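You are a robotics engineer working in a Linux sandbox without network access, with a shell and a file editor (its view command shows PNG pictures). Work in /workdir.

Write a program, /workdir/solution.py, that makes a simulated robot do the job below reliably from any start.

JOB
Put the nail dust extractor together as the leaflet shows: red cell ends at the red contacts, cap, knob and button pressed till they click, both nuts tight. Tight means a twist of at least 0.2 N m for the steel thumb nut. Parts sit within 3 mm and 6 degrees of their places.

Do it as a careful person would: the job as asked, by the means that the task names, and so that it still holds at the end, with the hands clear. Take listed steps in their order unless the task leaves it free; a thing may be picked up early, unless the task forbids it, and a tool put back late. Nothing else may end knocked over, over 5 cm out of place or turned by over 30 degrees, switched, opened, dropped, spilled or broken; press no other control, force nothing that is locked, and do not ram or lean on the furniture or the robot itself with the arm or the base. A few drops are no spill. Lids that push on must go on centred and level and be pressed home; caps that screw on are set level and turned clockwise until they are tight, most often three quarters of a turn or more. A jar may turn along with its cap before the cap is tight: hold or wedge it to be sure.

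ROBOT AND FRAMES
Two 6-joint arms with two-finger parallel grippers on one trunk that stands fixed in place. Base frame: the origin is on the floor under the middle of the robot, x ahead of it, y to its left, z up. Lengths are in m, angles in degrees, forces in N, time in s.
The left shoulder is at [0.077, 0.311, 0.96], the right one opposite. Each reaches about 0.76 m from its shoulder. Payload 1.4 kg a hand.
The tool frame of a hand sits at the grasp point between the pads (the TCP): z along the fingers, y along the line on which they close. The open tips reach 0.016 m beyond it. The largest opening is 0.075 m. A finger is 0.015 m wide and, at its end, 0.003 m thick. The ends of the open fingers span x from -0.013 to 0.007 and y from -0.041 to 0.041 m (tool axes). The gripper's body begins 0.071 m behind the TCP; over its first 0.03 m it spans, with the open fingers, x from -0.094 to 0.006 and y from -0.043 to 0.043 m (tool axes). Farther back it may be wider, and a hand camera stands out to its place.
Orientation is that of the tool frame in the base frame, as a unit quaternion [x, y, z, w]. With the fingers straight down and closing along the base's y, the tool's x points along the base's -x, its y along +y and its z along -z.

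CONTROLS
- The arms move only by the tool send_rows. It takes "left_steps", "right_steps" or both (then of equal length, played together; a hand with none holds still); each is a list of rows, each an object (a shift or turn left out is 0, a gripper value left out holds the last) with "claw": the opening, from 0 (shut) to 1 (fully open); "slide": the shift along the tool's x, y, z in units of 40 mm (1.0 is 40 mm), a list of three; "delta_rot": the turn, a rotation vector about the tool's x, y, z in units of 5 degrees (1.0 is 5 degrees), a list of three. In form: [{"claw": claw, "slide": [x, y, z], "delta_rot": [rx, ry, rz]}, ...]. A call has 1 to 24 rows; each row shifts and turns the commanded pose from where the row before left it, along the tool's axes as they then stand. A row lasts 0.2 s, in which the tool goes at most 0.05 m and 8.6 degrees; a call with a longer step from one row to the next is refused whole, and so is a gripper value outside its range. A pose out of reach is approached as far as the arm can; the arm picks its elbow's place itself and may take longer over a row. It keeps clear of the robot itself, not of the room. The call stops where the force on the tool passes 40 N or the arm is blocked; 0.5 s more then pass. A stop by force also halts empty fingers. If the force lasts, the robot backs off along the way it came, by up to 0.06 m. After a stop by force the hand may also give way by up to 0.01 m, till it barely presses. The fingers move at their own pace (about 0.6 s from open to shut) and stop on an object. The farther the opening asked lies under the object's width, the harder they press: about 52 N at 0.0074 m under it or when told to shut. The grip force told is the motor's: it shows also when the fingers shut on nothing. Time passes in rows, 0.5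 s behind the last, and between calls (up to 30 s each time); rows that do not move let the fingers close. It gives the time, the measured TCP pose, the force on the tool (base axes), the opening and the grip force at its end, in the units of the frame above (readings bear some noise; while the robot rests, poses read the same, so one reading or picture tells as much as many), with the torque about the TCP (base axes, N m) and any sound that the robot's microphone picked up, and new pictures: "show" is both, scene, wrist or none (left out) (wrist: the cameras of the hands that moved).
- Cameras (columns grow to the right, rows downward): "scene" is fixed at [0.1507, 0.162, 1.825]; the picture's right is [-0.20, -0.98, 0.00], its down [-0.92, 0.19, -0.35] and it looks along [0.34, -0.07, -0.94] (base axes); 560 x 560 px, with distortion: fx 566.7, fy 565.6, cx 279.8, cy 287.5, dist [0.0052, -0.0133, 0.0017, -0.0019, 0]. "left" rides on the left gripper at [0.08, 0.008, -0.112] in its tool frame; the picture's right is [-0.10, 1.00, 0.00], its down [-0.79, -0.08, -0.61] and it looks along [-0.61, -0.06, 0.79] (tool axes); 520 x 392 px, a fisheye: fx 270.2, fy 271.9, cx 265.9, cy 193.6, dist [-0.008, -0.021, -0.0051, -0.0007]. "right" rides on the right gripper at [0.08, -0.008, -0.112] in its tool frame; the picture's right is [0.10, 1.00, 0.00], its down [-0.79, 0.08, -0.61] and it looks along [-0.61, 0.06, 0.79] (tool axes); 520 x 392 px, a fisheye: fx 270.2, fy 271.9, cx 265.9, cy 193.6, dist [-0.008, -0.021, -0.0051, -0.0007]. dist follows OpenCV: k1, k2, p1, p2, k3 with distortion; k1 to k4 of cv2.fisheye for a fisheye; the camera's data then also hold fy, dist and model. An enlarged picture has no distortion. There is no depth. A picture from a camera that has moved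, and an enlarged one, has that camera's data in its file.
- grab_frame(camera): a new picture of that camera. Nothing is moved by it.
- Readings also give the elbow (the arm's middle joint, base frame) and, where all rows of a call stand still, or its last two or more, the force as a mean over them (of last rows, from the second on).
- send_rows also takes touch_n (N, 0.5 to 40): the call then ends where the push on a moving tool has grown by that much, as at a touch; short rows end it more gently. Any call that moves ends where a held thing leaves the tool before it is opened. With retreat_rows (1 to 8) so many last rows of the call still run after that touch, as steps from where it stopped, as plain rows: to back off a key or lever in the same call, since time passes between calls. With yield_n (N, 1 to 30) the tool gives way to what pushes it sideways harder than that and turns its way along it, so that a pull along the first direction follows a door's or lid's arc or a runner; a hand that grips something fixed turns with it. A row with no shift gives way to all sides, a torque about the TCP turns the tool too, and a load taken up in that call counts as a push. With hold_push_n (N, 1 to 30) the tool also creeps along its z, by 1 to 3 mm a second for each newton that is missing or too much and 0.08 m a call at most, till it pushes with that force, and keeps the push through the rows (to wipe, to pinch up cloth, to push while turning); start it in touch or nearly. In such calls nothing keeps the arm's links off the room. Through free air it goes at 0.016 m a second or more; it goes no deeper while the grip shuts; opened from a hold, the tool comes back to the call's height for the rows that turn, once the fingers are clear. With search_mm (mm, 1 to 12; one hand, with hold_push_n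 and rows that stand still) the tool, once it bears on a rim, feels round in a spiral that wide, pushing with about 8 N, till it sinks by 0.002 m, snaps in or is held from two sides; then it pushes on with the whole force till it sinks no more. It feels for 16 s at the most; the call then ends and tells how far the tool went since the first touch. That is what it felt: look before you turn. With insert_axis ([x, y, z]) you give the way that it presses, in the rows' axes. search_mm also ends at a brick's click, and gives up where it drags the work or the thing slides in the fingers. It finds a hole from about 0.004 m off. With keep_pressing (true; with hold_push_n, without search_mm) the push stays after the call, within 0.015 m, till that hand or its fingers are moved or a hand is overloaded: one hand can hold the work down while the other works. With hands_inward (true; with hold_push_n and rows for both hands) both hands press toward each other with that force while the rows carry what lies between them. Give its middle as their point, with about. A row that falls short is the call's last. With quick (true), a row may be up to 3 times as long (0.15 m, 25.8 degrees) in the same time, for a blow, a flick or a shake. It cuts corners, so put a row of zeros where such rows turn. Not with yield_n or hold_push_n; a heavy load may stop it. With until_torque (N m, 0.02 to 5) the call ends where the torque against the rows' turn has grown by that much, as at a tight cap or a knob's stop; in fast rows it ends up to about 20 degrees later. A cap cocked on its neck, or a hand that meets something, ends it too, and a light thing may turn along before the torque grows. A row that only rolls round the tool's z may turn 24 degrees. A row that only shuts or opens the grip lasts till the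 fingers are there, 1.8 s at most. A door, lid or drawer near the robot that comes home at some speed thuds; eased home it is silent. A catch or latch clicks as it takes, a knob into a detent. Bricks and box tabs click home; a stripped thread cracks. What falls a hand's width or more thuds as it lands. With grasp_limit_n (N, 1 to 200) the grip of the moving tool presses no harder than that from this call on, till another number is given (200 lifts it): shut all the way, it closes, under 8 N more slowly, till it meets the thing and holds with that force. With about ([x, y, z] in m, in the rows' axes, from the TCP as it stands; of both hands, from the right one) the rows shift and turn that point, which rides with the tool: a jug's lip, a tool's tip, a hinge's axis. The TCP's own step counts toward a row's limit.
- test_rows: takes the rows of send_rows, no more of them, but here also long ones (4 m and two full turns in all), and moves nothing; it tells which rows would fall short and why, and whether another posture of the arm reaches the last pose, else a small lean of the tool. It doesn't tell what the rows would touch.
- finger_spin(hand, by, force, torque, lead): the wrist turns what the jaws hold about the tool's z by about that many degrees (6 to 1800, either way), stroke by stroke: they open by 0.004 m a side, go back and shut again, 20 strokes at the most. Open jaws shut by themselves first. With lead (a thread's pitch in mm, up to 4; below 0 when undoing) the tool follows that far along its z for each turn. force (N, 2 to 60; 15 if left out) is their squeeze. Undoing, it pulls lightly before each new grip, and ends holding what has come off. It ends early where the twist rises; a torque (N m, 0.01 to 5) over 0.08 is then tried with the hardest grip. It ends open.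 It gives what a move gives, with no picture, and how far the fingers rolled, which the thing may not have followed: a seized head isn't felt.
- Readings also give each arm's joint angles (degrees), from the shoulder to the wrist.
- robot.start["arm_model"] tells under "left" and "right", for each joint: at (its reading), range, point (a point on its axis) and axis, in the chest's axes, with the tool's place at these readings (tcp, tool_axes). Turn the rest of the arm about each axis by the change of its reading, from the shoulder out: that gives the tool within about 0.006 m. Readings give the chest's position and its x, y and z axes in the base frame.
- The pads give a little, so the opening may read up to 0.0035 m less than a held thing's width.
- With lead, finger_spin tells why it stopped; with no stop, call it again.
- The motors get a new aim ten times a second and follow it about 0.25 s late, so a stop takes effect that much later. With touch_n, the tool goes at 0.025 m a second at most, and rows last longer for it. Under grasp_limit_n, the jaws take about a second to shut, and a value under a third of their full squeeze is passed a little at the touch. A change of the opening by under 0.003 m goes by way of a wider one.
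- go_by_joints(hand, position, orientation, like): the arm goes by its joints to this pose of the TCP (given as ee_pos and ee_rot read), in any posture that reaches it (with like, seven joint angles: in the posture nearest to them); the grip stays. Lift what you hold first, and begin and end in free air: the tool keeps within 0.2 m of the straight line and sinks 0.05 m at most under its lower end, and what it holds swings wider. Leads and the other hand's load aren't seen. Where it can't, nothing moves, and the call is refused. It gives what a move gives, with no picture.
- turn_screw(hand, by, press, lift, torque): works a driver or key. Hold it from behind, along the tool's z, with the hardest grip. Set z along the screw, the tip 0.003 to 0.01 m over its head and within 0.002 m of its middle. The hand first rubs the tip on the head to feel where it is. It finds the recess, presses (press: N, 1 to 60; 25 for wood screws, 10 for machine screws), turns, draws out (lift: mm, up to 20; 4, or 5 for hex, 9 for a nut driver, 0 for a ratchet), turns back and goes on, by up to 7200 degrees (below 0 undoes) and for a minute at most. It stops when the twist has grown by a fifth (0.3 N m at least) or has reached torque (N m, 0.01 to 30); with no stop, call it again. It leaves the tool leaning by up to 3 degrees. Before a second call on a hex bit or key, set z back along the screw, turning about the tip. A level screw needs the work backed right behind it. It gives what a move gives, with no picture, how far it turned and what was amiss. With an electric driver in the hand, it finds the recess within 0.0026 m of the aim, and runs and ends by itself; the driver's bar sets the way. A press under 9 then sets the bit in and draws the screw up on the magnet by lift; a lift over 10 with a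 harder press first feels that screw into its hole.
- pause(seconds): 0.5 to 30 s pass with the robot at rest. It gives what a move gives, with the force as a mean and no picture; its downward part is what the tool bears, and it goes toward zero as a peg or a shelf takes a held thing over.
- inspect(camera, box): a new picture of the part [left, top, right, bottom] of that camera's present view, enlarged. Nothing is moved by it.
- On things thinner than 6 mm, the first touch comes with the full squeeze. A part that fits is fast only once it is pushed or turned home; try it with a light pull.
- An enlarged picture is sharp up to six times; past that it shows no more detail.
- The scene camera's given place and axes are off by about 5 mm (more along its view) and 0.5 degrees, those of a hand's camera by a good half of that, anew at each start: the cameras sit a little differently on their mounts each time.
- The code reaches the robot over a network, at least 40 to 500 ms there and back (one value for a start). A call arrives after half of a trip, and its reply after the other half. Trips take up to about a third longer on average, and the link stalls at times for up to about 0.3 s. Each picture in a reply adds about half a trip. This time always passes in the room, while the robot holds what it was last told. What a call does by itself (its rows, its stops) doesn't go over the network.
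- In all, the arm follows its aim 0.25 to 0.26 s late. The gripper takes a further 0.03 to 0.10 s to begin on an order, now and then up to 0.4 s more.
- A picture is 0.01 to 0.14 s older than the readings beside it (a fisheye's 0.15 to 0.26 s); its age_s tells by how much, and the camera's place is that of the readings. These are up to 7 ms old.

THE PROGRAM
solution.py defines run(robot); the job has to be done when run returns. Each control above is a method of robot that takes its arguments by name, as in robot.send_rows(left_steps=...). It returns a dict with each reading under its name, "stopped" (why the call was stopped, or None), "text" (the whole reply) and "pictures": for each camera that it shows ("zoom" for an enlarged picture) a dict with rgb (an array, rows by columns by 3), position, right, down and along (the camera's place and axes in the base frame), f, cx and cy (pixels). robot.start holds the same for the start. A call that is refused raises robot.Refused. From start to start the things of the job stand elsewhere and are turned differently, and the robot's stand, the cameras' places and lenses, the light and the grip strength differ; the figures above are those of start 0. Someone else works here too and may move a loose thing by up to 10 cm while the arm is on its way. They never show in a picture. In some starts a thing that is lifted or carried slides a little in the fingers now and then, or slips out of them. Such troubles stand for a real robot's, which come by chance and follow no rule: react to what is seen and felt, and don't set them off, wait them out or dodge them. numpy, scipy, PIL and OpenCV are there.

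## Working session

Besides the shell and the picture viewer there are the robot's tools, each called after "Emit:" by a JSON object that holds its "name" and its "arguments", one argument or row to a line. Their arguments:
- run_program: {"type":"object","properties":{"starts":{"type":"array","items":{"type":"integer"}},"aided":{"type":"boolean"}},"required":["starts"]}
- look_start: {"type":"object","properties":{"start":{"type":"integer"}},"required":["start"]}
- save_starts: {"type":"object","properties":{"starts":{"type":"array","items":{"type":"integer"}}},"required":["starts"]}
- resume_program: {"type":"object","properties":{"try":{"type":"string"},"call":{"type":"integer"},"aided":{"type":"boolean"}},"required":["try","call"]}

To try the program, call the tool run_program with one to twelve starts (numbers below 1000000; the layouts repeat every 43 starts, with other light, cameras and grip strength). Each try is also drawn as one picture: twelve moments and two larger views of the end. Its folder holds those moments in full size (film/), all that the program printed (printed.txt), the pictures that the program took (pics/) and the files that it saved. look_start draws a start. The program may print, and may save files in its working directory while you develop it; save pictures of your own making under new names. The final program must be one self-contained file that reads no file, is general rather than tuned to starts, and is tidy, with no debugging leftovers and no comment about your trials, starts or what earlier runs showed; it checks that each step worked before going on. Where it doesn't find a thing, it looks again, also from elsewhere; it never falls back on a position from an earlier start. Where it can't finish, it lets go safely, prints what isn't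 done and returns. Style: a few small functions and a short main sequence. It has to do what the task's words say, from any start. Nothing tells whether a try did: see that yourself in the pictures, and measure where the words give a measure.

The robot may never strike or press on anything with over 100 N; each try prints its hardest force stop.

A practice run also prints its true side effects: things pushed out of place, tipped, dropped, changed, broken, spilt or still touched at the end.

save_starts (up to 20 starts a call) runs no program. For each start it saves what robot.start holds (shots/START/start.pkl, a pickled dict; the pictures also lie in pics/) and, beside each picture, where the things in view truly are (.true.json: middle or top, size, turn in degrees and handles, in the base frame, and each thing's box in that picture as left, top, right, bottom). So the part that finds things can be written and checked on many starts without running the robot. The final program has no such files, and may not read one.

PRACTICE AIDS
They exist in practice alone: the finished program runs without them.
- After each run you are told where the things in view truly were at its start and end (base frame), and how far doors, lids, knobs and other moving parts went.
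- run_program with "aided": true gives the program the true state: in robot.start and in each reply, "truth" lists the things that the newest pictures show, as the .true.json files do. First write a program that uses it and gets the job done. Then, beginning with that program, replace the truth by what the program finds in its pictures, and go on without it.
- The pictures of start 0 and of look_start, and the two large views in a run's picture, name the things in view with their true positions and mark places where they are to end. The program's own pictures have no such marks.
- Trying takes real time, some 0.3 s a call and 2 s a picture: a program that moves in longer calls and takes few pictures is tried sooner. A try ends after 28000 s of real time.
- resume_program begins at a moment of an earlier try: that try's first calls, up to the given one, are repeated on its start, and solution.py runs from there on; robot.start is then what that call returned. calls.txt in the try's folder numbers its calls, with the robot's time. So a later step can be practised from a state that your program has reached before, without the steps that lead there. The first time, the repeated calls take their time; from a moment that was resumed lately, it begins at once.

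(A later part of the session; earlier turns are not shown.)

```bash
cd /workdir && cat src/a_geometry.py src/ab_dbg.py src/b_vision.py
```

```text
"""Assembles the nail dust extractor.

Shape models are fitted to the edges in the hand cameras' pictures. The housing doubles as the
target on which the arms are calibrated. Poses are 4 x 4 matrices in m; models are written in mm.
"""
from collections import namedtuple
from contextlib import suppress
from dataclasses import dataclass
from functools import cached_property, lru_cache
from itertools import islice, product, takewhile

import cv2
import numpy as np
from numpy.linalg import inv, norm
from scipy.spatial.transform import Rotation

MM, DEG = 0.001, np.pi / 180


class Trouble(Exception):
    """A step has not worked."""


# ---------------------------------------------------------------- geometry

def rot(x=0.0, y=0.0, z=0.0):
    return cv2.Rodrigues(np.array([x, y, z], float))[0]


def rotvec(R):
    return Rotation.from_matrix(R).as_rotvec()


def frame(place=(0, 0, 0), R=None):
    T = np.eye(4)
    T[:3, 3] = place
    if R is not None:
        T[:3, :3] = R
    return T


def spot(x=0, y=0, z=0, yaw=0):
    """A level pose, in mm and degrees."""
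    return frame(np.array([x, y, z]) * MM, rot(z=yaw * DEG))


def apply(T, points):
    return points @ T[:3, :3].T + T[:3, 3]


def unit(v):
    return v / (norm(v, axis=-1, keepdims=True) + 1e-12)


def moved(T, step):
    return frame(T[:3, 3] + step[:3], rot(*step[3:]) @ T[:3, :3])


def raised(T, height):
    return frame((0, 0, height)) @ T


def offset(T, origin):
    """The shift and turn that take the origin to T."""
    return np.r_[T[:3, 3] - origin[:3, 3], rotvec(T[:3, :3] @ origin[:3, :3].T)]


def yaw_of(T):
    return np.arctan2(T[1, 0] - T[0, 1], T[0, 0] + T[1, 1])


def tilt_of(T):
    return np.arccos(np.clip(T[2, 2], -1, 1))


def spread(shift, turn):
    """The covariance of a pose, from standard deviations in mm and degrees."""
    return np.diag(np.r_[np.broadcast_to(shift, 3) * MM, np.broadcast_to(turn, 3) * DEG] ** 2)


# ---------------------------------------------------------------- kinematics

DOWN = np.diag([-1.0, 1.0, -1.0])
SIGN = {"left": 1, "right": -1}
BASE = {side: np.array([0.06, 0.3 * sign, 0.96]) for side, sign in SIGN.items()}
UPPER, FORE, BEND = 0.264, np.hypot(0.245, 0.06), np.arctan2(0.06, 0.245)
WRIST = np.array([0.044, 0, 0.1663])
LOW = np.array([-140, -80, 30, -86, -80, -116]) * DEG
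HIGH = np.array([140, 112, 170, 86, 80, 116]) * DEG


def pitches(q):
    """How far the upper arm, the forearm and the wrist lean from the vertical."""
    return np.cumsum(q[..., 1:4], axis=-1) - [0, BEND, 0]


def forward(side, q):
    """The tool's pose; q holds yaw, shoulder, elbow, wrist, lean and roll."""
    turn, pitch, links = rot(z=q[0]), pitches(q), np.array([UPPER, FORE, 0.074])
    R = turn @ rot(y=pitch[2] - np.pi) @ rot(x=q[4]) @ rot(z=q[5]) @ DOWN
    return frame(BASE[side] + turn @ [0.02 + links @ np.sin(pitch), 0, links @ np.cos(pitch)] + R @ WRIST, R)


def inverse(side, T):
    """The joint angles for a pose, or for each of a row of poses."""
    x, y, z = (T[..., :3, 3] - T[..., :3, :3] @ WRIST - BASE[side]).T
    yaw, (ahead, left, up) = np.arctan2(y, x), np.moveaxis((T[..., :3, :3] @ DOWN).T, 1, 0)
    out, across = np.cos(yaw) * ahead + np.sin(yaw) * left, np.cos(yaw) * left - np.sin(yaw) * ahead
    pitch, lean, roll = np.arctan2(out[2], up[2]), -np.arcsin(across[2]), np.arctan2(across[0], across[1])
    r, h = np.hypot(x, y) - 0.02 + 0.074 * np.sin(pitch), z + 0.074 * np.cos(pitch)
    e = np.arccos(np.clip((r * r + h * h - UPPER ** 2 - FORE ** 2) / (2 * UPPER * FORE), -1, 1))
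    a = np.arctan2(r, h) - np.arctan2(FORE * np.sin(e), UPPER + FORE * np.cos(e))
    return np.array([yaw, a, e + BEND, pitch + np.pi - a - e - BEND, lean, roll]).T


def derivative(pose_at, x):
    """How a pose shifts and turns with each of its parameters."""
    T = pose_at(x)
    return np.array([offset(pose_at(x + 1e-5 * e), T) / 1e-5 for e in np.eye(len(x))]).T


def leeway(q):
    """The angle by which the joints keep inside their ranges."""
    return np.minimum(q - LOW, HIGH - q).min(-1)


def body_gap(T):
    """How near the hand comes to the robot's deck and to the feet of its arms."""
    balls = np.array([[87, 0, -120, 22], [-79, 0, -86, 44], [-43, 0, -199, 47], [0, 44, -80, 4], [0, -44, -80, 4],
                      [0, 41, -5, 9], [0, -41, -5, 9]]) * MM
    x, y, z = apply(T, balls[:, :3]).T
    deck = norm(np.maximum([x - 0.162, np.abs(y) - 0.438, z - 0.856, 0.777 - z], 0), axis=0)
    foot = norm(np.maximum([np.hypot(x - 0.06, np.abs(y) - 0.3) - 0.055, z - 1.008], 0), axis=0)
    return (np.minimum(deck, foot) - balls[:, 3]).min()


def hand_pose(place, yaw=0.0, tilt=0.0):
    """Fingers down, turned by yaw and then tilted away from their camera, in degrees."""
    return frame(place, rot(z=yaw * DEG) @ rot(y=-tilt * DEG) @ DOWN)


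def read_pose(reading, side):
    return frame(reading[side + "_ee_pos"], Rotation.from_quat(reading[side + "_ee_rot"]).as_matrix())


def read_joints(reading, side):
    """The joint angles that agree best with both the angles and the pose that were read."""
    j, sign = np.array(reading[side + "_joint angles"]) * DEG, SIGN[side]
    q = np.array([-sign * j[0], j[1], j[3], j[4], sign * (j[5] - np.pi / 2), sign * j[6]])
    J = derivative(lambda x: forward(side, x), q)
    weighted = J.T @ inv(spread(0.1, 0.05))
    return q + np.linalg.solve(weighted @ J + np.eye(6) / (0.04 * DEG) ** 2,
                               weighted @ offset(read_pose(reading, side), forward(side, q)))
import sys, time, pickle, os
np.set_printoptions(precision=2, suppress=True, linewidth=200)
U = np.array([1e3] * 3 + [1 / DEG] * 3)
LOG = {}
def note(*a):
    if LOG.get("robot") is None: return
    if "f" not in LOG: LOG["f"] = open("log.txt", "w", buffering=1)
    print("%d|%.0f" % (LOG["robot"]._n - 1, time.process_time()), *[("%.2f" % x if isinstance(x, (float, np.floating)) else x) for x in a], file=LOG["f"])
def keep(tag, view, items=(), **more):
    if LOG.get("robot") is None: return
    os.makedirs("views", exist_ok=True); LOG["n"] = LOG.get("n", 0) + 1
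    name = "views/%03d_%s" % (LOG["n"], tag.replace(" ", "_"))
    cv2.imwrite(name + ".png", view.rgb[:, :, ::-1])
    ident = lambda s: getattr(s, "tag", None)
    pickle.dump(dict(f=view.f, c=view.centre, pose=view.pose, blockers=[(ident(s), T) for s, T in view.blockers], items=[(ident(s), T) for s, T in items], **more), open(name + ".pkl", "wb"))
    note("  kept", name)
T0 = time.time()
CFG = eval(open("/workdir/cfg.py").read())
def start_number(): return int(os.getcwd().split("start")[-1])
def wanted(step):
    names = CFG.get(start_number())
    return names is None or step.kind.name in names
def tell(r):
    for t in r.get("truth") or []:
        key = (t["name"], tuple(t["centre"]), t["yaw"], t["tilt"])
        if key not in LOG.setdefault("told", set()):
            LOG["told"].add(key); note("TRUTH", *key, {k: v for k, v in t.items() if k not in ("name", "centre", "yaw", "tilt", "size", "box", "foot_top_z")} or "")
def trace(arm, r):
    if LOG.get("robot") is None: return
    if time.time() - T0 > 60 * CFG["minutes"]: note("GIVEN UP wall clock", r["time_s"]); raise SystemExit
    for line in r["text"].split("\n"):
        if not line.startswith(("time_s", "left_", "right_", "chest", "stop", "left joints", "right joints", "truth")) and line.strip(): note("TEXT", line[:300])
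    if "t" not in LOG: LOG["t"] = open("trace.pkl", "wb")
    pickle.dump(dict(n=LOG["robot"]._n - 1, side=arm.side, aim=arm.aim, q=arm.q, r={k: v for k, v in r.items() if k not in ("pictures", "truth")}), LOG["t"]); LOG["t"].flush()
class Pk(pickle.Pickler):
    def persistent_id(self, o):
        if o is LOG["robot"]: return ("robot", 0)
        if isinstance(o, Kind): return ("kind", KINDS.index(o))
        if isinstance(o, Step): return ("step", STEPS.index(o))
        if isinstance(o, type) and o.__module__ == Pk.__module__: return ("cls", o.__name__)
class Uk(pickle.Unpickler):
    def persistent_load(self, p): return LOG["robot"] if p[0] == "robot" else KINDS[p[1]] if p[0] == "kind" else STEPS[p[1]] if p[0] == "step" else globals()[p[1]]
def checkpoint(bench, step, **more):
    if LOG.get("robot") is None: return
    n = LOG["robot"]._n - 1 + LOG.get("base", 0); os.makedirs("ck", exist_ok=True)
    try:
        with open("ck/%d.pkl" % n, "wb") as f: Pk(f).dump(dict(bench=bench, step=step, **more))
    except Exception as e: note("no checkpoint", e)
    note("checkpoint", n)
def resumed(robot):
    if robot.start["time_s"] < 1: return None
    import glob
    for f in sorted(glob.glob("/workdir/runs/*_start%s/ck/*.pkl" % os.getcwd().split("start")[-1]), reverse=True):
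        d = Uk(open(f, "rb")).load()
        if abs(max(a.reading["time_s"] for a in d["bench"].arms.values()) - robot.start["time_s"]) < 0.6:
            note("resumed", f, robot._n); LOG["more"] = d; return d["bench"]
    raise RuntimeError("no checkpoint at %s" % robot.start["time_s"])
def truths(robot, names=None):
    r = robot.grab_frame(camera="scene")
    for t in r.get("truth") or []:
        if names is None or any(n in t["name"] for n in names): note("TRUTH", t["name"], t.get("centre"), t.get("yaw"), t.get("tilt"), t.get("foot_top_z"))
# ---------------------------------------------------------------- shapes

def box(x, y, z0, z1, at=(0, 0), top=None):
    """A block with half sides x, y (top: those of its upper face)."""
    signs = np.array([[1, 1], [-1, 1], [-1, -1], [1, -1]])
    return np.array([np.c_[signs * half + at, [z] * 4] for half, z in (((x, y), z0), (top or (x, y), z1))]) * MM


def drum(r, z0, z1, at=(0, 0), top=None, n=24):
    """A cylinder or a cone."""
    a = np.arange(n) * 2 * np.pi / n
    ring = np.c_[np.cos(a), np.sin(a)] * 2 / (1 + np.cos(np.pi / n))
    return np.array([np.c_[ring * s + at, [z] * n] for s, z in ((r, z0), (top or r, z1))]) * MM


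def rim(x, y, inner_x, inner_y, z0, z1, at=(0, 0)):
    """Four walls round a rectangular opening."""
    return [wall for s in (1, -1) for wall in (
        box(x, (y - inner_y) / 2, z0, z1, (at[0], at[1] + s * (y + inner_y) / 2)),
        box((x - inner_x) / 2, y, z0, z1, (at[0] + s * (x + inner_x) / 2, at[1])))]


def hole(r, z, at=(0, 0)):
    """The outline of a hole in a top face."""
    return drum(r, z, z + 0.02, at, n=16)


class Shape:
    """Convex solids, each between two rings of corners, with points sampled along their edges."""

    def __init__(self, solids, spacing=2 * MM):
        self.solids, self.first, ends, faces, planes = solids, [], [], [], []
        for low, high in solids:
            middle, nxt = (low + high).mean(0) / 2, np.roll(np.arange(len(low)), -1)
            anchors = np.vstack([low, low[0], high[0]])
            caps = [np.cross(ring[1] - ring[0], ring[2] - ring[1]) for ring in (low, high)]
            normals = unit(np.vstack([np.cross(high[nxt] - low, high - low[nxt]), *caps]) / MM ** 2)
            normals *= np.sign(np.sum(normals * (anchors - middle), 1))[:, None]
            sides, flat = normals[:-2], np.ones_like(low)
            self.first.append(sum(map(len, planes)))
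            planes.append(np.c_[normals, np.sum(normals * anchors, 1)])
            ends += [np.stack(e, 1) for e in ((low, low[nxt]), (high, high[nxt]), (low[nxt], high[nxt]))]
            faces += [np.stack(f, 1) for f in ((sides, flat * normals[-2]), (sides, flat * normals[-1]), (sides, sides[nxt]))]
        self.planes, ends, faces = np.vstack(planes).astype(np.float32), np.vstack(ends), np.vstack(faces)
        run = ends[:, 1] - ends[:, 0]
        length = norm(run, axis=1)
        count = np.where(length > 0.3 * MM, np.maximum(1, np.round(length / spacing)), 0).astype(int)
        edge = np.repeat(np.arange(len(run)), count)
        share = np.concatenate([(np.arange(n) + 0.5) / n for n in count if n])
        self.points, self.ways, self.faces = ends[edge, 0] + run[edge] * share[:, None], unit(run[edge]), faces[edge]
        self.sharp = np.sum(self.faces[:, 0] * self.faces[:, 1], 1) < 0.8
        self.hull = cv2.convexHull((self.points[:, :2] / MM).astype(np.float32))
        self.radius, self.height = norm(self.points[:, :2], axis=1).max(), self.points[:, 2].max()

    def heights(self, points):
        return points.astype(np.float32) @ self.planes[:, :3].T - self.planes[:, 3]

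    def gap(self, points):
        """About how near the points come to the shape; below 0 where one is inside."""
        return np.maximum.reduceat(self.heights(points), self.first, axis=1).min()

    def hides(self, eye, points, grow=-0.1 * MM):
        """Which of the points lie behind a solid, seen from the eye."""
        rate = (eye - points).astype(np.float32) @ self.planes[:, :3].T + 1e-12
        t = (grow - self.heights(points)) / rate
        enter = np.maximum.reduceat(np.where(rate < 0, t, 0), self.first, axis=1)
        leave = np.minimum.reduceat(np.where(rate > 0, t, 1), self.first, axis=1)
        return np.any(np.maximum(enter, 0) < np.minimum(leave, 1), axis=1)

    def outline(self, eye):
        """Indices of the edge points that face the eye."""
        front = np.einsum("nkj,nj->nk", self.faces, unit(eye - self.points)) > 0
        return np.flatnonzero((front[:, 0] != front[:, 1]) | (front.all(1) & self.sharp))


class Wire:
    """Lines that are in sight from wherever they are seen."""

    def __init__(self, lines):
        pieces = [pair for line in lines for pair in zip(line, line[1:])]
        self.points = np.vstack([np.linspace(a, b, 14)[1:-1] for a, b in pieces])
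        self.ways = np.repeat([unit(b - a) for a, b in pieces], 12, axis=0)

    def hides(self, eye, points):
        return np.zeros(len(points), bool)

    def outline(self, eye):
        return np.arange(len(self.points))


# ---------------------------------------------------------------- pictures

def camera_pose(picture):
    u, _, v = np.linalg.svd(np.array([picture["right"], picture["down"], picture["along"]]).T)
    return frame(picture["position"], u @ v)


def sample(image, uv):
    return cv2.remap(image, uv.astype(np.float32), None, cv2.INTER_LINEAR, borderMode=cv2.BORDER_REPLICATE)


class View:
    """A picture without distortion, its camera's pose, and the (shape, pose) pairs in its way."""

    def __init__(self, picture, pose, blockers=(), white=5.25):
        self.rgb, self.f, self.centre = picture["rgb"], picture["f"], np.array([picture["cx"], picture["cy"]])
        self.pose, self.eye, self.blockers, self.white = pose, pose[:3, 3], list(blockers), white

    @cached_property
    def smooth(self):
        return cv2.GaussianBlur(self.rgb.astype(np.float32) + 25, (0, 0), 1.0)

    def tones(self, points):
        return np.log(sample(self.smooth, self.project(points)[None])[0])

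    def project(self, points):
        c = apply(inv(self.pose), points)
        return c[..., :2] / np.maximum(c[..., 2:], 1e-3) * self.f + self.centre

    def covers(self, points):
        uv = self.project(points)
        return np.all((uv > 3) & (uv < np.array(self.rgb.shape[1::-1]) - 4), -1)

    def blocked(self, points):
        hidden = np.zeros(len(points), bool)
        for shape, T in self.blockers:
            hidden |= shape.hides(apply(inv(T), self.eye), apply(inv(T), points), 0.7 * MM)
        return hidden

    def edges(self, shape, T, most=1400):
        """The shape's visible edge points, and the ways that the edges run there."""
        eye = apply(inv(T), self.eye)
        i = shape.outline(eye)
        i = i[self.covers(apply(T, shape.points[i]))]
        i = i[::len(i) // most + 1]
        i = i[~shape.hides(eye, shape.points[i])]
        i = i[~self.blocked(apply(T, shape.points[i]))]
        return apply(T, shape.points[i]), shape.ways[i] @ T[:3, :3].T

    def peaks(self, uv, normal, span):
        """Offsets and strengths of the picture's edges along each normal."""
        s = np.arange(-span - 2, span + 3, dtype=np.float32)
        line, along = uv[:, None] + s[:, None] * normal[:, None], normal[:, None, ::-1] * [2, -2]
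        a, b, c = (sample(self.smooth, line + k * along) for k in (-1, 0, 1))
        mean = (a + b + c) / 3
        slope, light = (mean[:, 2:] - mean[:, :-2]) / 2, mean[:, 2:-2]
        left, mid, right, across = (norm(d / light, axis=2) for d in (slope[:, :-2], slope[:, 1:-1], slope[:, 2:], (a - c)[:, 2:-2] / 4))
        clean = np.maximum(mid - 1.5 * across - 0.006, 0) * ((mid > left) & (mid >= right))
        shift = np.clip(0.5 * (right - left) / (2 * mid - left - right + 1e-9), -0.5, 0.5)
        return s[2:-2] + shift, clean / (clean + 0.03)

    def compare(self, shape, T, span):
        """For each visible edge point: its pixels per shift and turn, and the edges found near it."""
        points, ways = self.edges(shape, T)
        if len(points) < 12:
            return None
        uv, c = self.project(points), apply(inv(self.pose), points)
        normal = unit(self.project(points + MM * ways) - uv)[:, ::-1] * [1, -1]
        rate = np.c_[normal, -np.sum(normal * c[:, :2], 1) / c[:, 2]] * (self.f / c[:, 2:]) @ self.pose[:3, :3].T
        return np.c_[rate, np.cross(points - T[:3, 3], rate)], *self.peaks(uv, normal, span)


@dataclass
class Fit:
    pose: np.ndarray
    support: float  # the share of the outline that the picture bears out
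    cov: np.ndarray


def fit(shape, start, views, cov, widths=(8, 4, 2, 1.2), prior=None):
    """Refines a pose till the shape's edges lie on the pictures', in ever narrower bands of pixels."""
    T, prior, firm = start, start if prior is None else prior, inv(cov)
    for width in widths:
        found = [c for c in (view.compare(shape, T, int(2.5 * width + 3)) for view in views) if c]
        if not found:
            return Fit(start, 0.0, cov)
        J, places, strengths = map(np.concatenate, zip(*found))
        step = np.zeros(6)
        for _ in range(6):
            votes = strengths * np.exp(-0.5 * ((places - (J @ step)[:, None]) / width) ** 2)
            total = votes.sum(1) + 1e-9
            trust = total / (total + 0.25)
            weight = trust / (width ** 2 * max(2, len(J) / 120))
            info = (J.T * weight) @ J + firm
            step = np.linalg.solve(info, J.T @ (weight * (votes * places).sum(1) / total) - firm @ offset(T, prior))
        T = moved(T, step)
    return Fit(T, trust.mean(), inv(info))


class Chart:
    """A picture laid out on a plane, as edge vectors of twice their normal's angle."""

    def __init__(self, view, plane, radius, cell):
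        self.view, self.plane, self.cell, self.half = view, plane, cell, int(radius / cell)
        s = np.arange(-self.half, self.half + 1) * cell
        points = apply(plane, np.stack([*np.meshgrid(s, s), np.zeros((len(s), len(s)))], -1))
        blur = max(0.5, 0.5 * cell * view.f / norm(plane[:3, 3] - view.eye))
        tone = np.log(sample(cv2.GaussianBlur(view.rgb.astype(np.float32), (0, 0), blur), view.project(points)) + 25)
        gx, gy = (cv2.Sobel(tone, -1, *k, scale=1 / 8) for k in ((1, 0), (0, 1)))
        edges = np.dstack([np.sum(gx * gx - gy * gy, 2), np.sum(2 * gx * gy, 2)])
        edges *= view.covers(points)[..., None] / (norm(edges, axis=2, keepdims=True) + 0.05 ** 2)
        self.edges = cv2.GaussianBlur(edges, (0, 0), 0.8)

    def flatten(self, points):
        eye, points = apply(inv(self.plane), self.view.eye), apply(inv(self.plane), points)
        return (eye + (points - eye) * eye[2] / (eye[2] - points[:, 2:]))[:, :2] / self.cell

    def matches(self, points, ways, most=1):
        """The best (score, shift) pairs for an outline that may slide over the plane."""
        flat = self.flatten(points)
        x, y = unit(self.flatten(points + MM * ways) - flat).T
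        half = int(np.abs(flat).max(initial=0)) + 1
        if len(points) < 12 or half >= self.half:
            return []
        stencil = np.zeros((2 * half + 1, 2 * half + 1, 2), np.float32)
        np.add.at(stencil, tuple(np.round(flat).astype(int).T[::-1] + half), np.c_[y * y - x * x, -2 * x * y] / len(flat))
        scores = cv2.matchTemplate(self.edges, stencil, cv2.TM_CCORR)
        v, u = np.nonzero(scores == cv2.dilate(scores, np.ones((9, 9))))
        return [(scores[v[i], u[i]], self.plane[:3, :2] @ (np.array([u[i], v[i]]) + half - self.half) * self.cell)
                for i in np.argsort(-scores[v, u])[:most]]


def search(shape, poses, chart, most=1):
    """The (score, pose) pairs of the poses slid to where they match the chart best, the best first."""
    found = [(score, frame(shift) @ T) for T in poses for score, shift in chart.matches(*chart.view.edges(shape, T), most)]
    return sorted(found, key=lambda pair: -pair[0])


def refit(shape, guess, view, centre, size, reach, cov, rolls=(0,)):
    """Fits a pose after finding where within reach, across the line of sight, the shape shows."""
    axis = unit(view.eye - centre)
    across = unit(np.cross(view.pose[:3, 1], axis))
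    plane = frame(centre, np.array([across, np.cross(axis, across), axis]).T)
    poses = [plane @ spot(yaw=roll) @ inv(plane) @ guess for roll in rolls]
    found = search(shape, poses, Chart(view, plane, size + reach, size / 70))
    fits = [fit(shape, T, [view], cov, prior=guess) for _, T in found[:2]]
    return max(fits, key=lambda f: f.support, default=Fit(guess, 0.0, cov))
```

```bash
cd /workdir && cat src/c_models.py src/cb_find.py
```

```text
# ---------------------------------------------------------------- the things of the job

MAT_TOP, MAT_THICKNESS = 0.746, 6 * MM
STUDS = [(45, 74.1), (45, -74.1)]


def housing_solids():
    """The origin is under its middle; x points to the fan box, y to the side marked ON."""
    solids = [box(45, 84, 0, 24.5, (-70, 0)), box(69.7, 83.7, 0, 5.9, (45, 0)), box(24, 43.9, 24.5, 30, (-78.1, 0)),
              *rim(70.05, 84.05, 66.35, 80.35, 0, 57.8, (44.95, 0)), *rim(23.45, 23.45, 20, 20, 5.9, 12.4, (45, 0))]
    for s in (1, -1):
        stud = (45, 74.1 * s)
        solids += [drum(7.1, 5.9, 57.8, stud, n=16), drum(2.75, 57.8, 103.2, stud, n=16), drum(2.75, 103.2, 104.2, stud, 2, 16),
                   drum(2.65, 24.5, 35, (-78.1, 69.2 * s), n=16)]
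        solids += [box(6, 2.6, 30, 40.8, (x, 28.4 * s)) for x in (-89.6, -66.6)]
        solids += [box(half, 3.5, 30, 37.7, (x, 16.5 * s)) for x, half in ((-99, 1.7), (-78.1, 3.85), (-57.2, 1.7))]
        solids += [box(2, 2, 14.2, 44.2, (x + 10 * k, 82.2 * s)) for x in (-8, 68) for k in range(4)]
    return solids


def fan_solids():
    blade = np.array([[[x, c - w, z - d], [x, c + w, z + d], [x, c + w, z + d - t], [x, c - w, z - d - t]]
                      for x, w, z, d, t, c in ((10, 5.6, 6.7, 4.4, 0.6, 0.9), (49.3, 13.8, 6.3, 3.75, 0.4, 0))]) * MM
    return [drum(13.05, 0, 18), hole(2.85, 18)] + [blade @ rot(z=k * 2 * np.pi / 7).T for k in range(7)]


def cell_solids():
    """It lies along x, red end forward."""
    return [s[..., [2, 0, 1]] + [0, 0, 7 * MM] for s in (drum(7, -24.5, 11.3), drum(7, 11.3, 23.6))]


def knob_solids(r, height):
    return [drum(r, 0, height - 2.1), drum(r, height - 2.1, height, top=r - 2.1)]


def rest_solids():
    a = np.arange(16) // 4 * np.pi / 2 + np.arange(16) % 4 * np.pi / 6
    corners = np.repeat([[22, 42], [-22, 42], [-22, -42], [22, -42]], 4, axis=0)
    rings = [np.c_[corners + r * np.c_[np.cos(a), np.sin(a)], [z] * 16] * MM
             for r, z in ((5.9, 29.7), (5.9, 36), (5.1, 39), (3, 41.2), (0.6, 42))]
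    return [box(28, 48, 0, 29.7)] + [np.array(pair) for pair in zip(rings, rings[1:])]


def frame_solids():
    return [*rim(70, 84, 61.4, 63.5, 0.7, 11.9), box(61, 6.3, 0.7, 18.8), *(hole(3.7, 11.9, (0, y)) for y in (74, -74)),
            *(box(3, 63.5, 0.7, 2.7, (17.8 * k, 0)) for k in range(-3, 4))]


def grille_solids():
    return [*rim(70, 84, 62.4, 63.6, 0, 12.5), box(69, 83, 0, 12.3), box(2.8, 17.4, 12.3, 25),
            *(hole(3.7, 12.5, (0, y)) for y in (74, -74))]


@lru_cache(64)
def gripper_shape(opening):
    """The hand in its tool frame, at an opening in whole mm."""
    solids = [box(50, 43, -110, -64, (-44, 0)), drum(32, -250, -110, (-44, 0), n=8)]
    for s in (1, -1):
        rings = [np.array([[x, y, z], [6, y, z], [6, y + t, z], [x, y + t, z]]) * [1, s, 1] * MM for y in [opening / 2]
                 for x, t, z in ((-8, 3, 16), (-26, 8.4, -11.5), (-58, 21, -45), (-94, 21, -64))]
        solids += [np.array(pair) for pair in zip(rings, rings[1:])]
    sh = Shape(solids, 5 * MM); sh.tag = ('gripper', opening); return sh  # dbg
    return Shape(solids, 5 * MM)


HOUSING = Shape(housing_solids())
CAMERA = Shape([box(14, 22, -128, -98, (82, 0)), box(40, 14, -126, -104, (40, 0))], 10 * MM)
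FINGER = np.array([[-30.7, 0, -20], [-8.7, 0, 13], [6, 0, 16], [6, 2.9, 16], [6, 8.3, -11.5], [6, 13.4, -25]])
OPEN_FINGERS = Wire([(FINGER + [0, 37.5, 0]) * [1, s, 1] * MM for s in (1, -1)])
HOUSING.tag, OPEN_FINGERS.tag = 'housing', 'fingers'  # dbg
MAT_HALF = np.array([148.5, 385]) * MM
MAT = Shape([box(*MAT_HALF / MM, -6, 0)], 6 * MM)
LEAFLET = np.array([[[x, 330, z], [420, 330, z], [420, -330, z], [x, -330, z]] for x, z in ((185, 0), (365, 280))]) * MM
SURROUNDINGS = [Shape([solid], 40 * MM) for solid in (LEAFLET, box(400, 20, 0, 400, (0, -660)))]  # from the mat's middle
DECK = Shape([box(150, 440, 775, 858, (16, 0))], 40 * MM)  # of the robot, in the base frame
MAT.tag, DECK.tag = 'mat', 'deck'  # dbg


@dataclass(eq=False)
class Kind:
    """A sort of part. Its origin is under its middle; lengths are in mm."""
    name: str
    shape: Shape
    symmetry: int  # in how many ways it may be turned
    face: float  # the height of its plainest outline
    paint: list  # points on its top, each with its colour
    grips: list  # the hand's yaw, its shift ahead, and the width between the fingers
    band: tuple  # between which heights the fingers hold it
    slides: tuple = (0,)  # shifts along its length at which it looks much the same

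    @cached_property
    def turns(self):
        return np.array([spot(yaw=360 * k / self.symmetry) for k in range(self.symmetry)])

    @cached_property
    def plan(self):
        """Its plainest outline from straight above, as points and the ways that the edges run."""
        eye, shape = np.array([0, 0, 5.0]), self.shape
        i = shape.outline(eye)
        i = i[~shape.hides(eye, shape.points[i]) & (np.abs(shape.points[i, 2] / MM - self.face) < 7.1)]
        i = i[norm(shape.ways[i, :2], axis=1) > 0.5]
        return shape.points[i] * [1, 1, 0], unit(shape.ways[i] * [1, 1, 0])


def ring_of(r, z, colour):
    return [((r * np.cos(a), r * np.sin(a), z), colour) for a in np.arange(6) * np.pi / 3]


def ends_of(z, colour):
    return [((x, y, z), colour) for x in (-50, 25, 50) for y in (-74, 74)]


# A colour is the logarithm of its share of white in each channel, and how much its brightness varies.
BLACK, DARK, GREY = (-1.35, -1.35, -1.35, 0.25), (-0.85, -0.83, -0.8, 0.45), (-0.55, -0.51, -0.45, 0.22)
WHITE, STEEL, PLEATS = (0, 0, 0.03, 0.3), (-0.5, -0.49, -0.49, 1.0), (-0.6, -0.57, -0.54, 0.35)
RED, BLUE, YELLOW = (-0.05, -1.2, -1.25, 0.3), (-1.15, -0.6, -0.03, 0.3), (0.13, 0, -1.35, 0.3)
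PINK, COPPER = (0.05, -0.28, -0.11, 0.25), (0, -0.24, -0.33, 0.3)
ROUND = 24

MOTOR = Kind("motor", Shape([box(19, 19, 0, 16.8), drum(12, 16.8, 18.7), drum(2.45, 18.7, 44.1, n=16)]), 4, 16.8,
             ring_of(8, 18.7, DARK) + ring_of(16, 16.8, WHITE), [(0, 0, 38)], (8, 16.8))
FAN = Kind("fan", Shape(fan_solids()), 7, 7, ring_of(8, 18, DARK), [(yaw, 0, 26) for yaw in (0, 17, 34)], (11.3, 18))
CAP = Kind("cap", Shape(knob_solids(8, 12), MM), ROUND, 10, ring_of(3, 12, YELLOW), [(0, 0, 16)], (1.5, 10))
CELL = Kind("cell", Shape(cell_solids(), MM), 1, 7, [((x, 0, 13), BLUE if x < 0 else RED) for x in (-18, -15, -12, 16, 18, 20)],
            [(0, 0, 14), (180, 0, 14), *product((90, -90), (0, 5, -5), [49])], (2, 10))
KNOB = Kind("knob", Shape(knob_solids(11.8, 17), MM), ROUND, 15, ring_of(6, 17, GREY) + ring_of(1, 17, GREY),
            [(0, 0, 23.6)], (3, 15))
BUTTON = Kind("button", Shape(knob_solids(8.5, 14), MM), ROUND, 12, ring_of(3, 14, RED), [(0, 0, 17)], (2, 12))
REST = Kind("wrist rest", Shape(rest_solids()), 2, 36, ring_of(18, 42, PINK), [(90, shift, 56) for shift in (0, -20, 20)], (17, 36))
FRAME = Kind("frame", Shape(frame_solids()), 2, 11.9, ends_of(11.9, GREY), [(0, shift, 13) for shift in (0, -20)], (6, 19))
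FILTER = Kind("filter", Shape([*rim(59.1, 27, 56.7, 24.8, 0, 15.3), box(58, 26, 0, 11)]), 2, 15.4, ring_of(18, 12, PLEATS),
              [(0, shift, 54) for shift in (-20, 20, -35)], (8.5, 15.4), (0, 11, -11, 22, -22, 33, -33))
GRILLE = Kind("grille", Shape(grille_solids()), 2, 12.5, ends_of(12.5, COPPER), [(90, 0, 5.6), (0, 0, 34.8)], (14, 25))
WASHER = Kind("washer", Shape([drum(9.5, 0, 8), hole(3.4, 8)], MM), ROUND, 8, ring_of(6.5, 8, BLACK), [(0, 0, 19)], (0.7, 8))
NUT = Kind("nut", Shape([drum(10.5, 0, 3.8), drum(12.8, 3.8, 13), hole(3.3, 13)], MM), ROUND, 13, ring_of(8, 13, STEEL),
           [(0, 0, 25.5)], (2.5, 13))
KINDS = [FRAME, GRILLE, FILTER, REST, FAN, MOTOR, CELL, CAP, BUTTON, WASHER, KNOB, NUT]
for k in KINDS: k.shape.tag = k.name  # dbg


@dataclass(eq=False)
class Step:
    """A part's place in the housing."""
    kind: Kind
    seat: np.ndarray
    entry: float  # how many mm above its seat it meets what guides it
    clicks: bool = False
    drop: float = 0  # how many mm above its seat the fingers have to leave it
    guide: Shape = None  # what guides it, where that has play in the housing


def set_at(shape, T):
    return [apply(T, solid) for solid in shape.solids]


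def stud_top(stud, low):
    return Shape([drum(2.75, low, 103.2, stud, n=16), drum(2.75, 103.2, 104.2, stud, 2, 16)], MM)


STEPS = [Step(MOTOR, spot(45, 0, 6), 6.5),
         Step(FAN, spot(45, 0, 26), 25.5, guide=Shape(set_at(MOTOR.shape, spot(45, 0, 6)))),
         Step(CAP, spot(45, 0, 44), 7.5, True, guide=Shape([drum(13.05, 38, 44, (45, 0)), drum(2.45, 44, 50.1, (45, 0), n=16)], MM)),
         Step(CELL, spot(-89.6, 0, 31, 90), 8), Step(CELL, spot(-66.6, 0, 31, -90), 8),
         Step(KNOB, spot(-78.1, -69.2, 26.2), 9, True), Step(BUTTON, spot(-78.1, 69.2, 26.2), 9, True),
         Step(REST, spot(-78.1, 0, 25), 5), Step(FRAME, spot(45, 0, 58), 46),
         *(Step(FILTER, spot(45, y, 61.3), 8.7, drop=9.5, guide=Shape(set_at(FRAME.shape, spot(45, 0, 58)))) for y in (35, -35)),
         Step(GRILLE, spot(45, 0, 70), 34),
         *(Step(WASHER, spot(*stud, 82.5), 21.5, guide=stud_top(stud, 83)) for stud in STUDS),
         *(Step(NUT, spot(*stud, 90.5), 13.5, guide=stud_top(stud, 91)) for stud in STUDS)]
for i, st in enumerate(STEPS): st.guide and setattr(st.guide, 'tag', ('guide', i))  # dbg
# ---------------------------------------------------------------- finding parts

@dataclass(eq=False)
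class Part:
    kind: Kind
    pose: np.ndarray
    score: float = 0.0

    @property
    def place(self):
        return self.pose[:3, 3]

    def overlaps(self, shape, T):
        """Whether its middle lies within the outline of another thing."""
        x, y, _ = apply(inv(T), self.place)
        return cv2.pointPolygonTest(shape.hull, (x / MM, y / MM), True) > -5


def paint_penalty(kind, T, view):
    """Grows with how far the colours in the picture differ from the part's."""
    points, colours = apply(T, np.array([p for p, _ in kind.paint]) * MM), np.array([c for _, c in kind.paint])
    shown = view.covers(points) & ~view.blocked(points)
    tint = colours[:, :3] - colours[:, :3].mean(1, keepdims=True)
    error = view.tones(points) - view.white - colours[:, :3]
    light, paler = error.mean(1, keepdims=True), np.sum(error * unit(tint), 1, keepdims=True)
    deviations = np.c_[light / colours[:, 3:], paler / (0.06 + 0.25 * norm(tint, axis=1, keepdims=True)),
                       (error - light - paler * unit(tint)) / 0.07]
    return 0.12 * max(np.minimum(norm(deviations, axis=1), 5)[shown].mean() - 1.4, 0) if shown.any() else 0.1


def guesses(kind, view, centre, reach):
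    """Rough (score, pose, view) triples for a part of this kind within reach of a place on the table."""
    size, (points, ways), found = kind.shape.radius, kind.plan, []
    chart = Chart(view, frame(centre + [0, 0, kind.face * MM]), reach + size, max(reach / 170, size / 25, 0.7 * MM))
    steps = 1 if kind.symmetry == ROUND else int(2 * np.pi * size / chart.cell / kind.symmetry / 3) + 1
    for yaw in np.arange(steps) * 2 * np.pi / kind.symmetry / steps:
        R = rot(z=yaw)
        for score, shift in chart.matches(apply(chart.plane, points @ R.T), ways @ R.T, 10 // steps + 2):
            found.append((score - paint_penalty(kind, frame(centre + shift, R), view), frame(centre + shift, R), view))
    return found


def levelled(T):
    """A part that seems to lie about level does."""
    return T if tilt_of(T) > 4 * DEG else frame(T[:3, 3], rot(z=yaw_of(T)))


def nearest_turn(kind, T, like):
    """Of the poses in which a part looks the same as at T, the one most like another."""
    R = inv(T) @ like
    if kind is CELL:
        return T @ spot(z=7) @ frame(R=rot(x=np.arctan2(R[2, 1] - R[1, 2], R[1, 1] + R[2, 2]))) @ spot(z=-7)
    if kind.symmetry == ROUND:
        return T @ frame(R=rot(z=yaw_of(R)))
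    return min(T @ kind.turns, key=lambda P: norm(offset(P, like)[3:]))


def fit_part(kind, T, view, cov, band, slides=(0,)):
    """Fits a part whose edges lie within a band of some mm of where they are expected."""
    pixels = view.f / norm(T[:3, 3] - view.eye) * MM
    widths = np.maximum(np.array([1, 0.5, 0.22, 0]) * band * pixels, 1.45)
    seen = max((fit(kind.shape, T @ spot(slide), [view], cov, widths) for slide in slides), key=lambda f: f.support)
    return Fit(nearest_turn(kind, seen.pose, T), seen.support, seen.cov)


def share_shown(kind, T, view):
    points = apply(T, kind.shape.points[::len(kind.shape.points) // 60 + 1])
    return np.mean(view.covers(points) & ~view.blocked(points))


def examine(kind, T, view):
    """Fits a part from a rough pose, and scores it by its edges, its colours and how much of it shows."""
    seen = fit_part(kind, T, view, spread([5, 5, 4], [5, 5, 6]), 3, kind.slides)
    doubt = paint_penalty(kind, seen.pose, view) + 0.6 * max(0.7 - share_shown(kind, seen.pose, view), 0)
    return Part(kind, seen.pose, seen.support - doubt)


def best_parts(kind, found, taken, count, tries=4):
    """The likeliest parts among rough guesses, apart from each other and from the (shape, pose) pairs taken."""
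    tried, parts, chosen = [], [], []
    for _, T, view in sorted(found, key=lambda guess: -guess[0]):
        fresh = all(other is not view or norm(T[:3, 3] - place) > 0.5 * kind.shape.radius for place, other in tried)
        if len(tried) < tries and fresh and not any(Part(kind, T).overlaps(*thing) for thing in taken):
            tried.append((T[:3, 3], view))
            parts.append(examine(kind, T, view))
    for part in sorted(parts, key=lambda p: -p.score):
        if len(chosen) < count and part.score > 0.42 and not any(part.overlaps(kind.shape, p.pose) for p in chosen):
            chosen.append(part)
    return chosen
```

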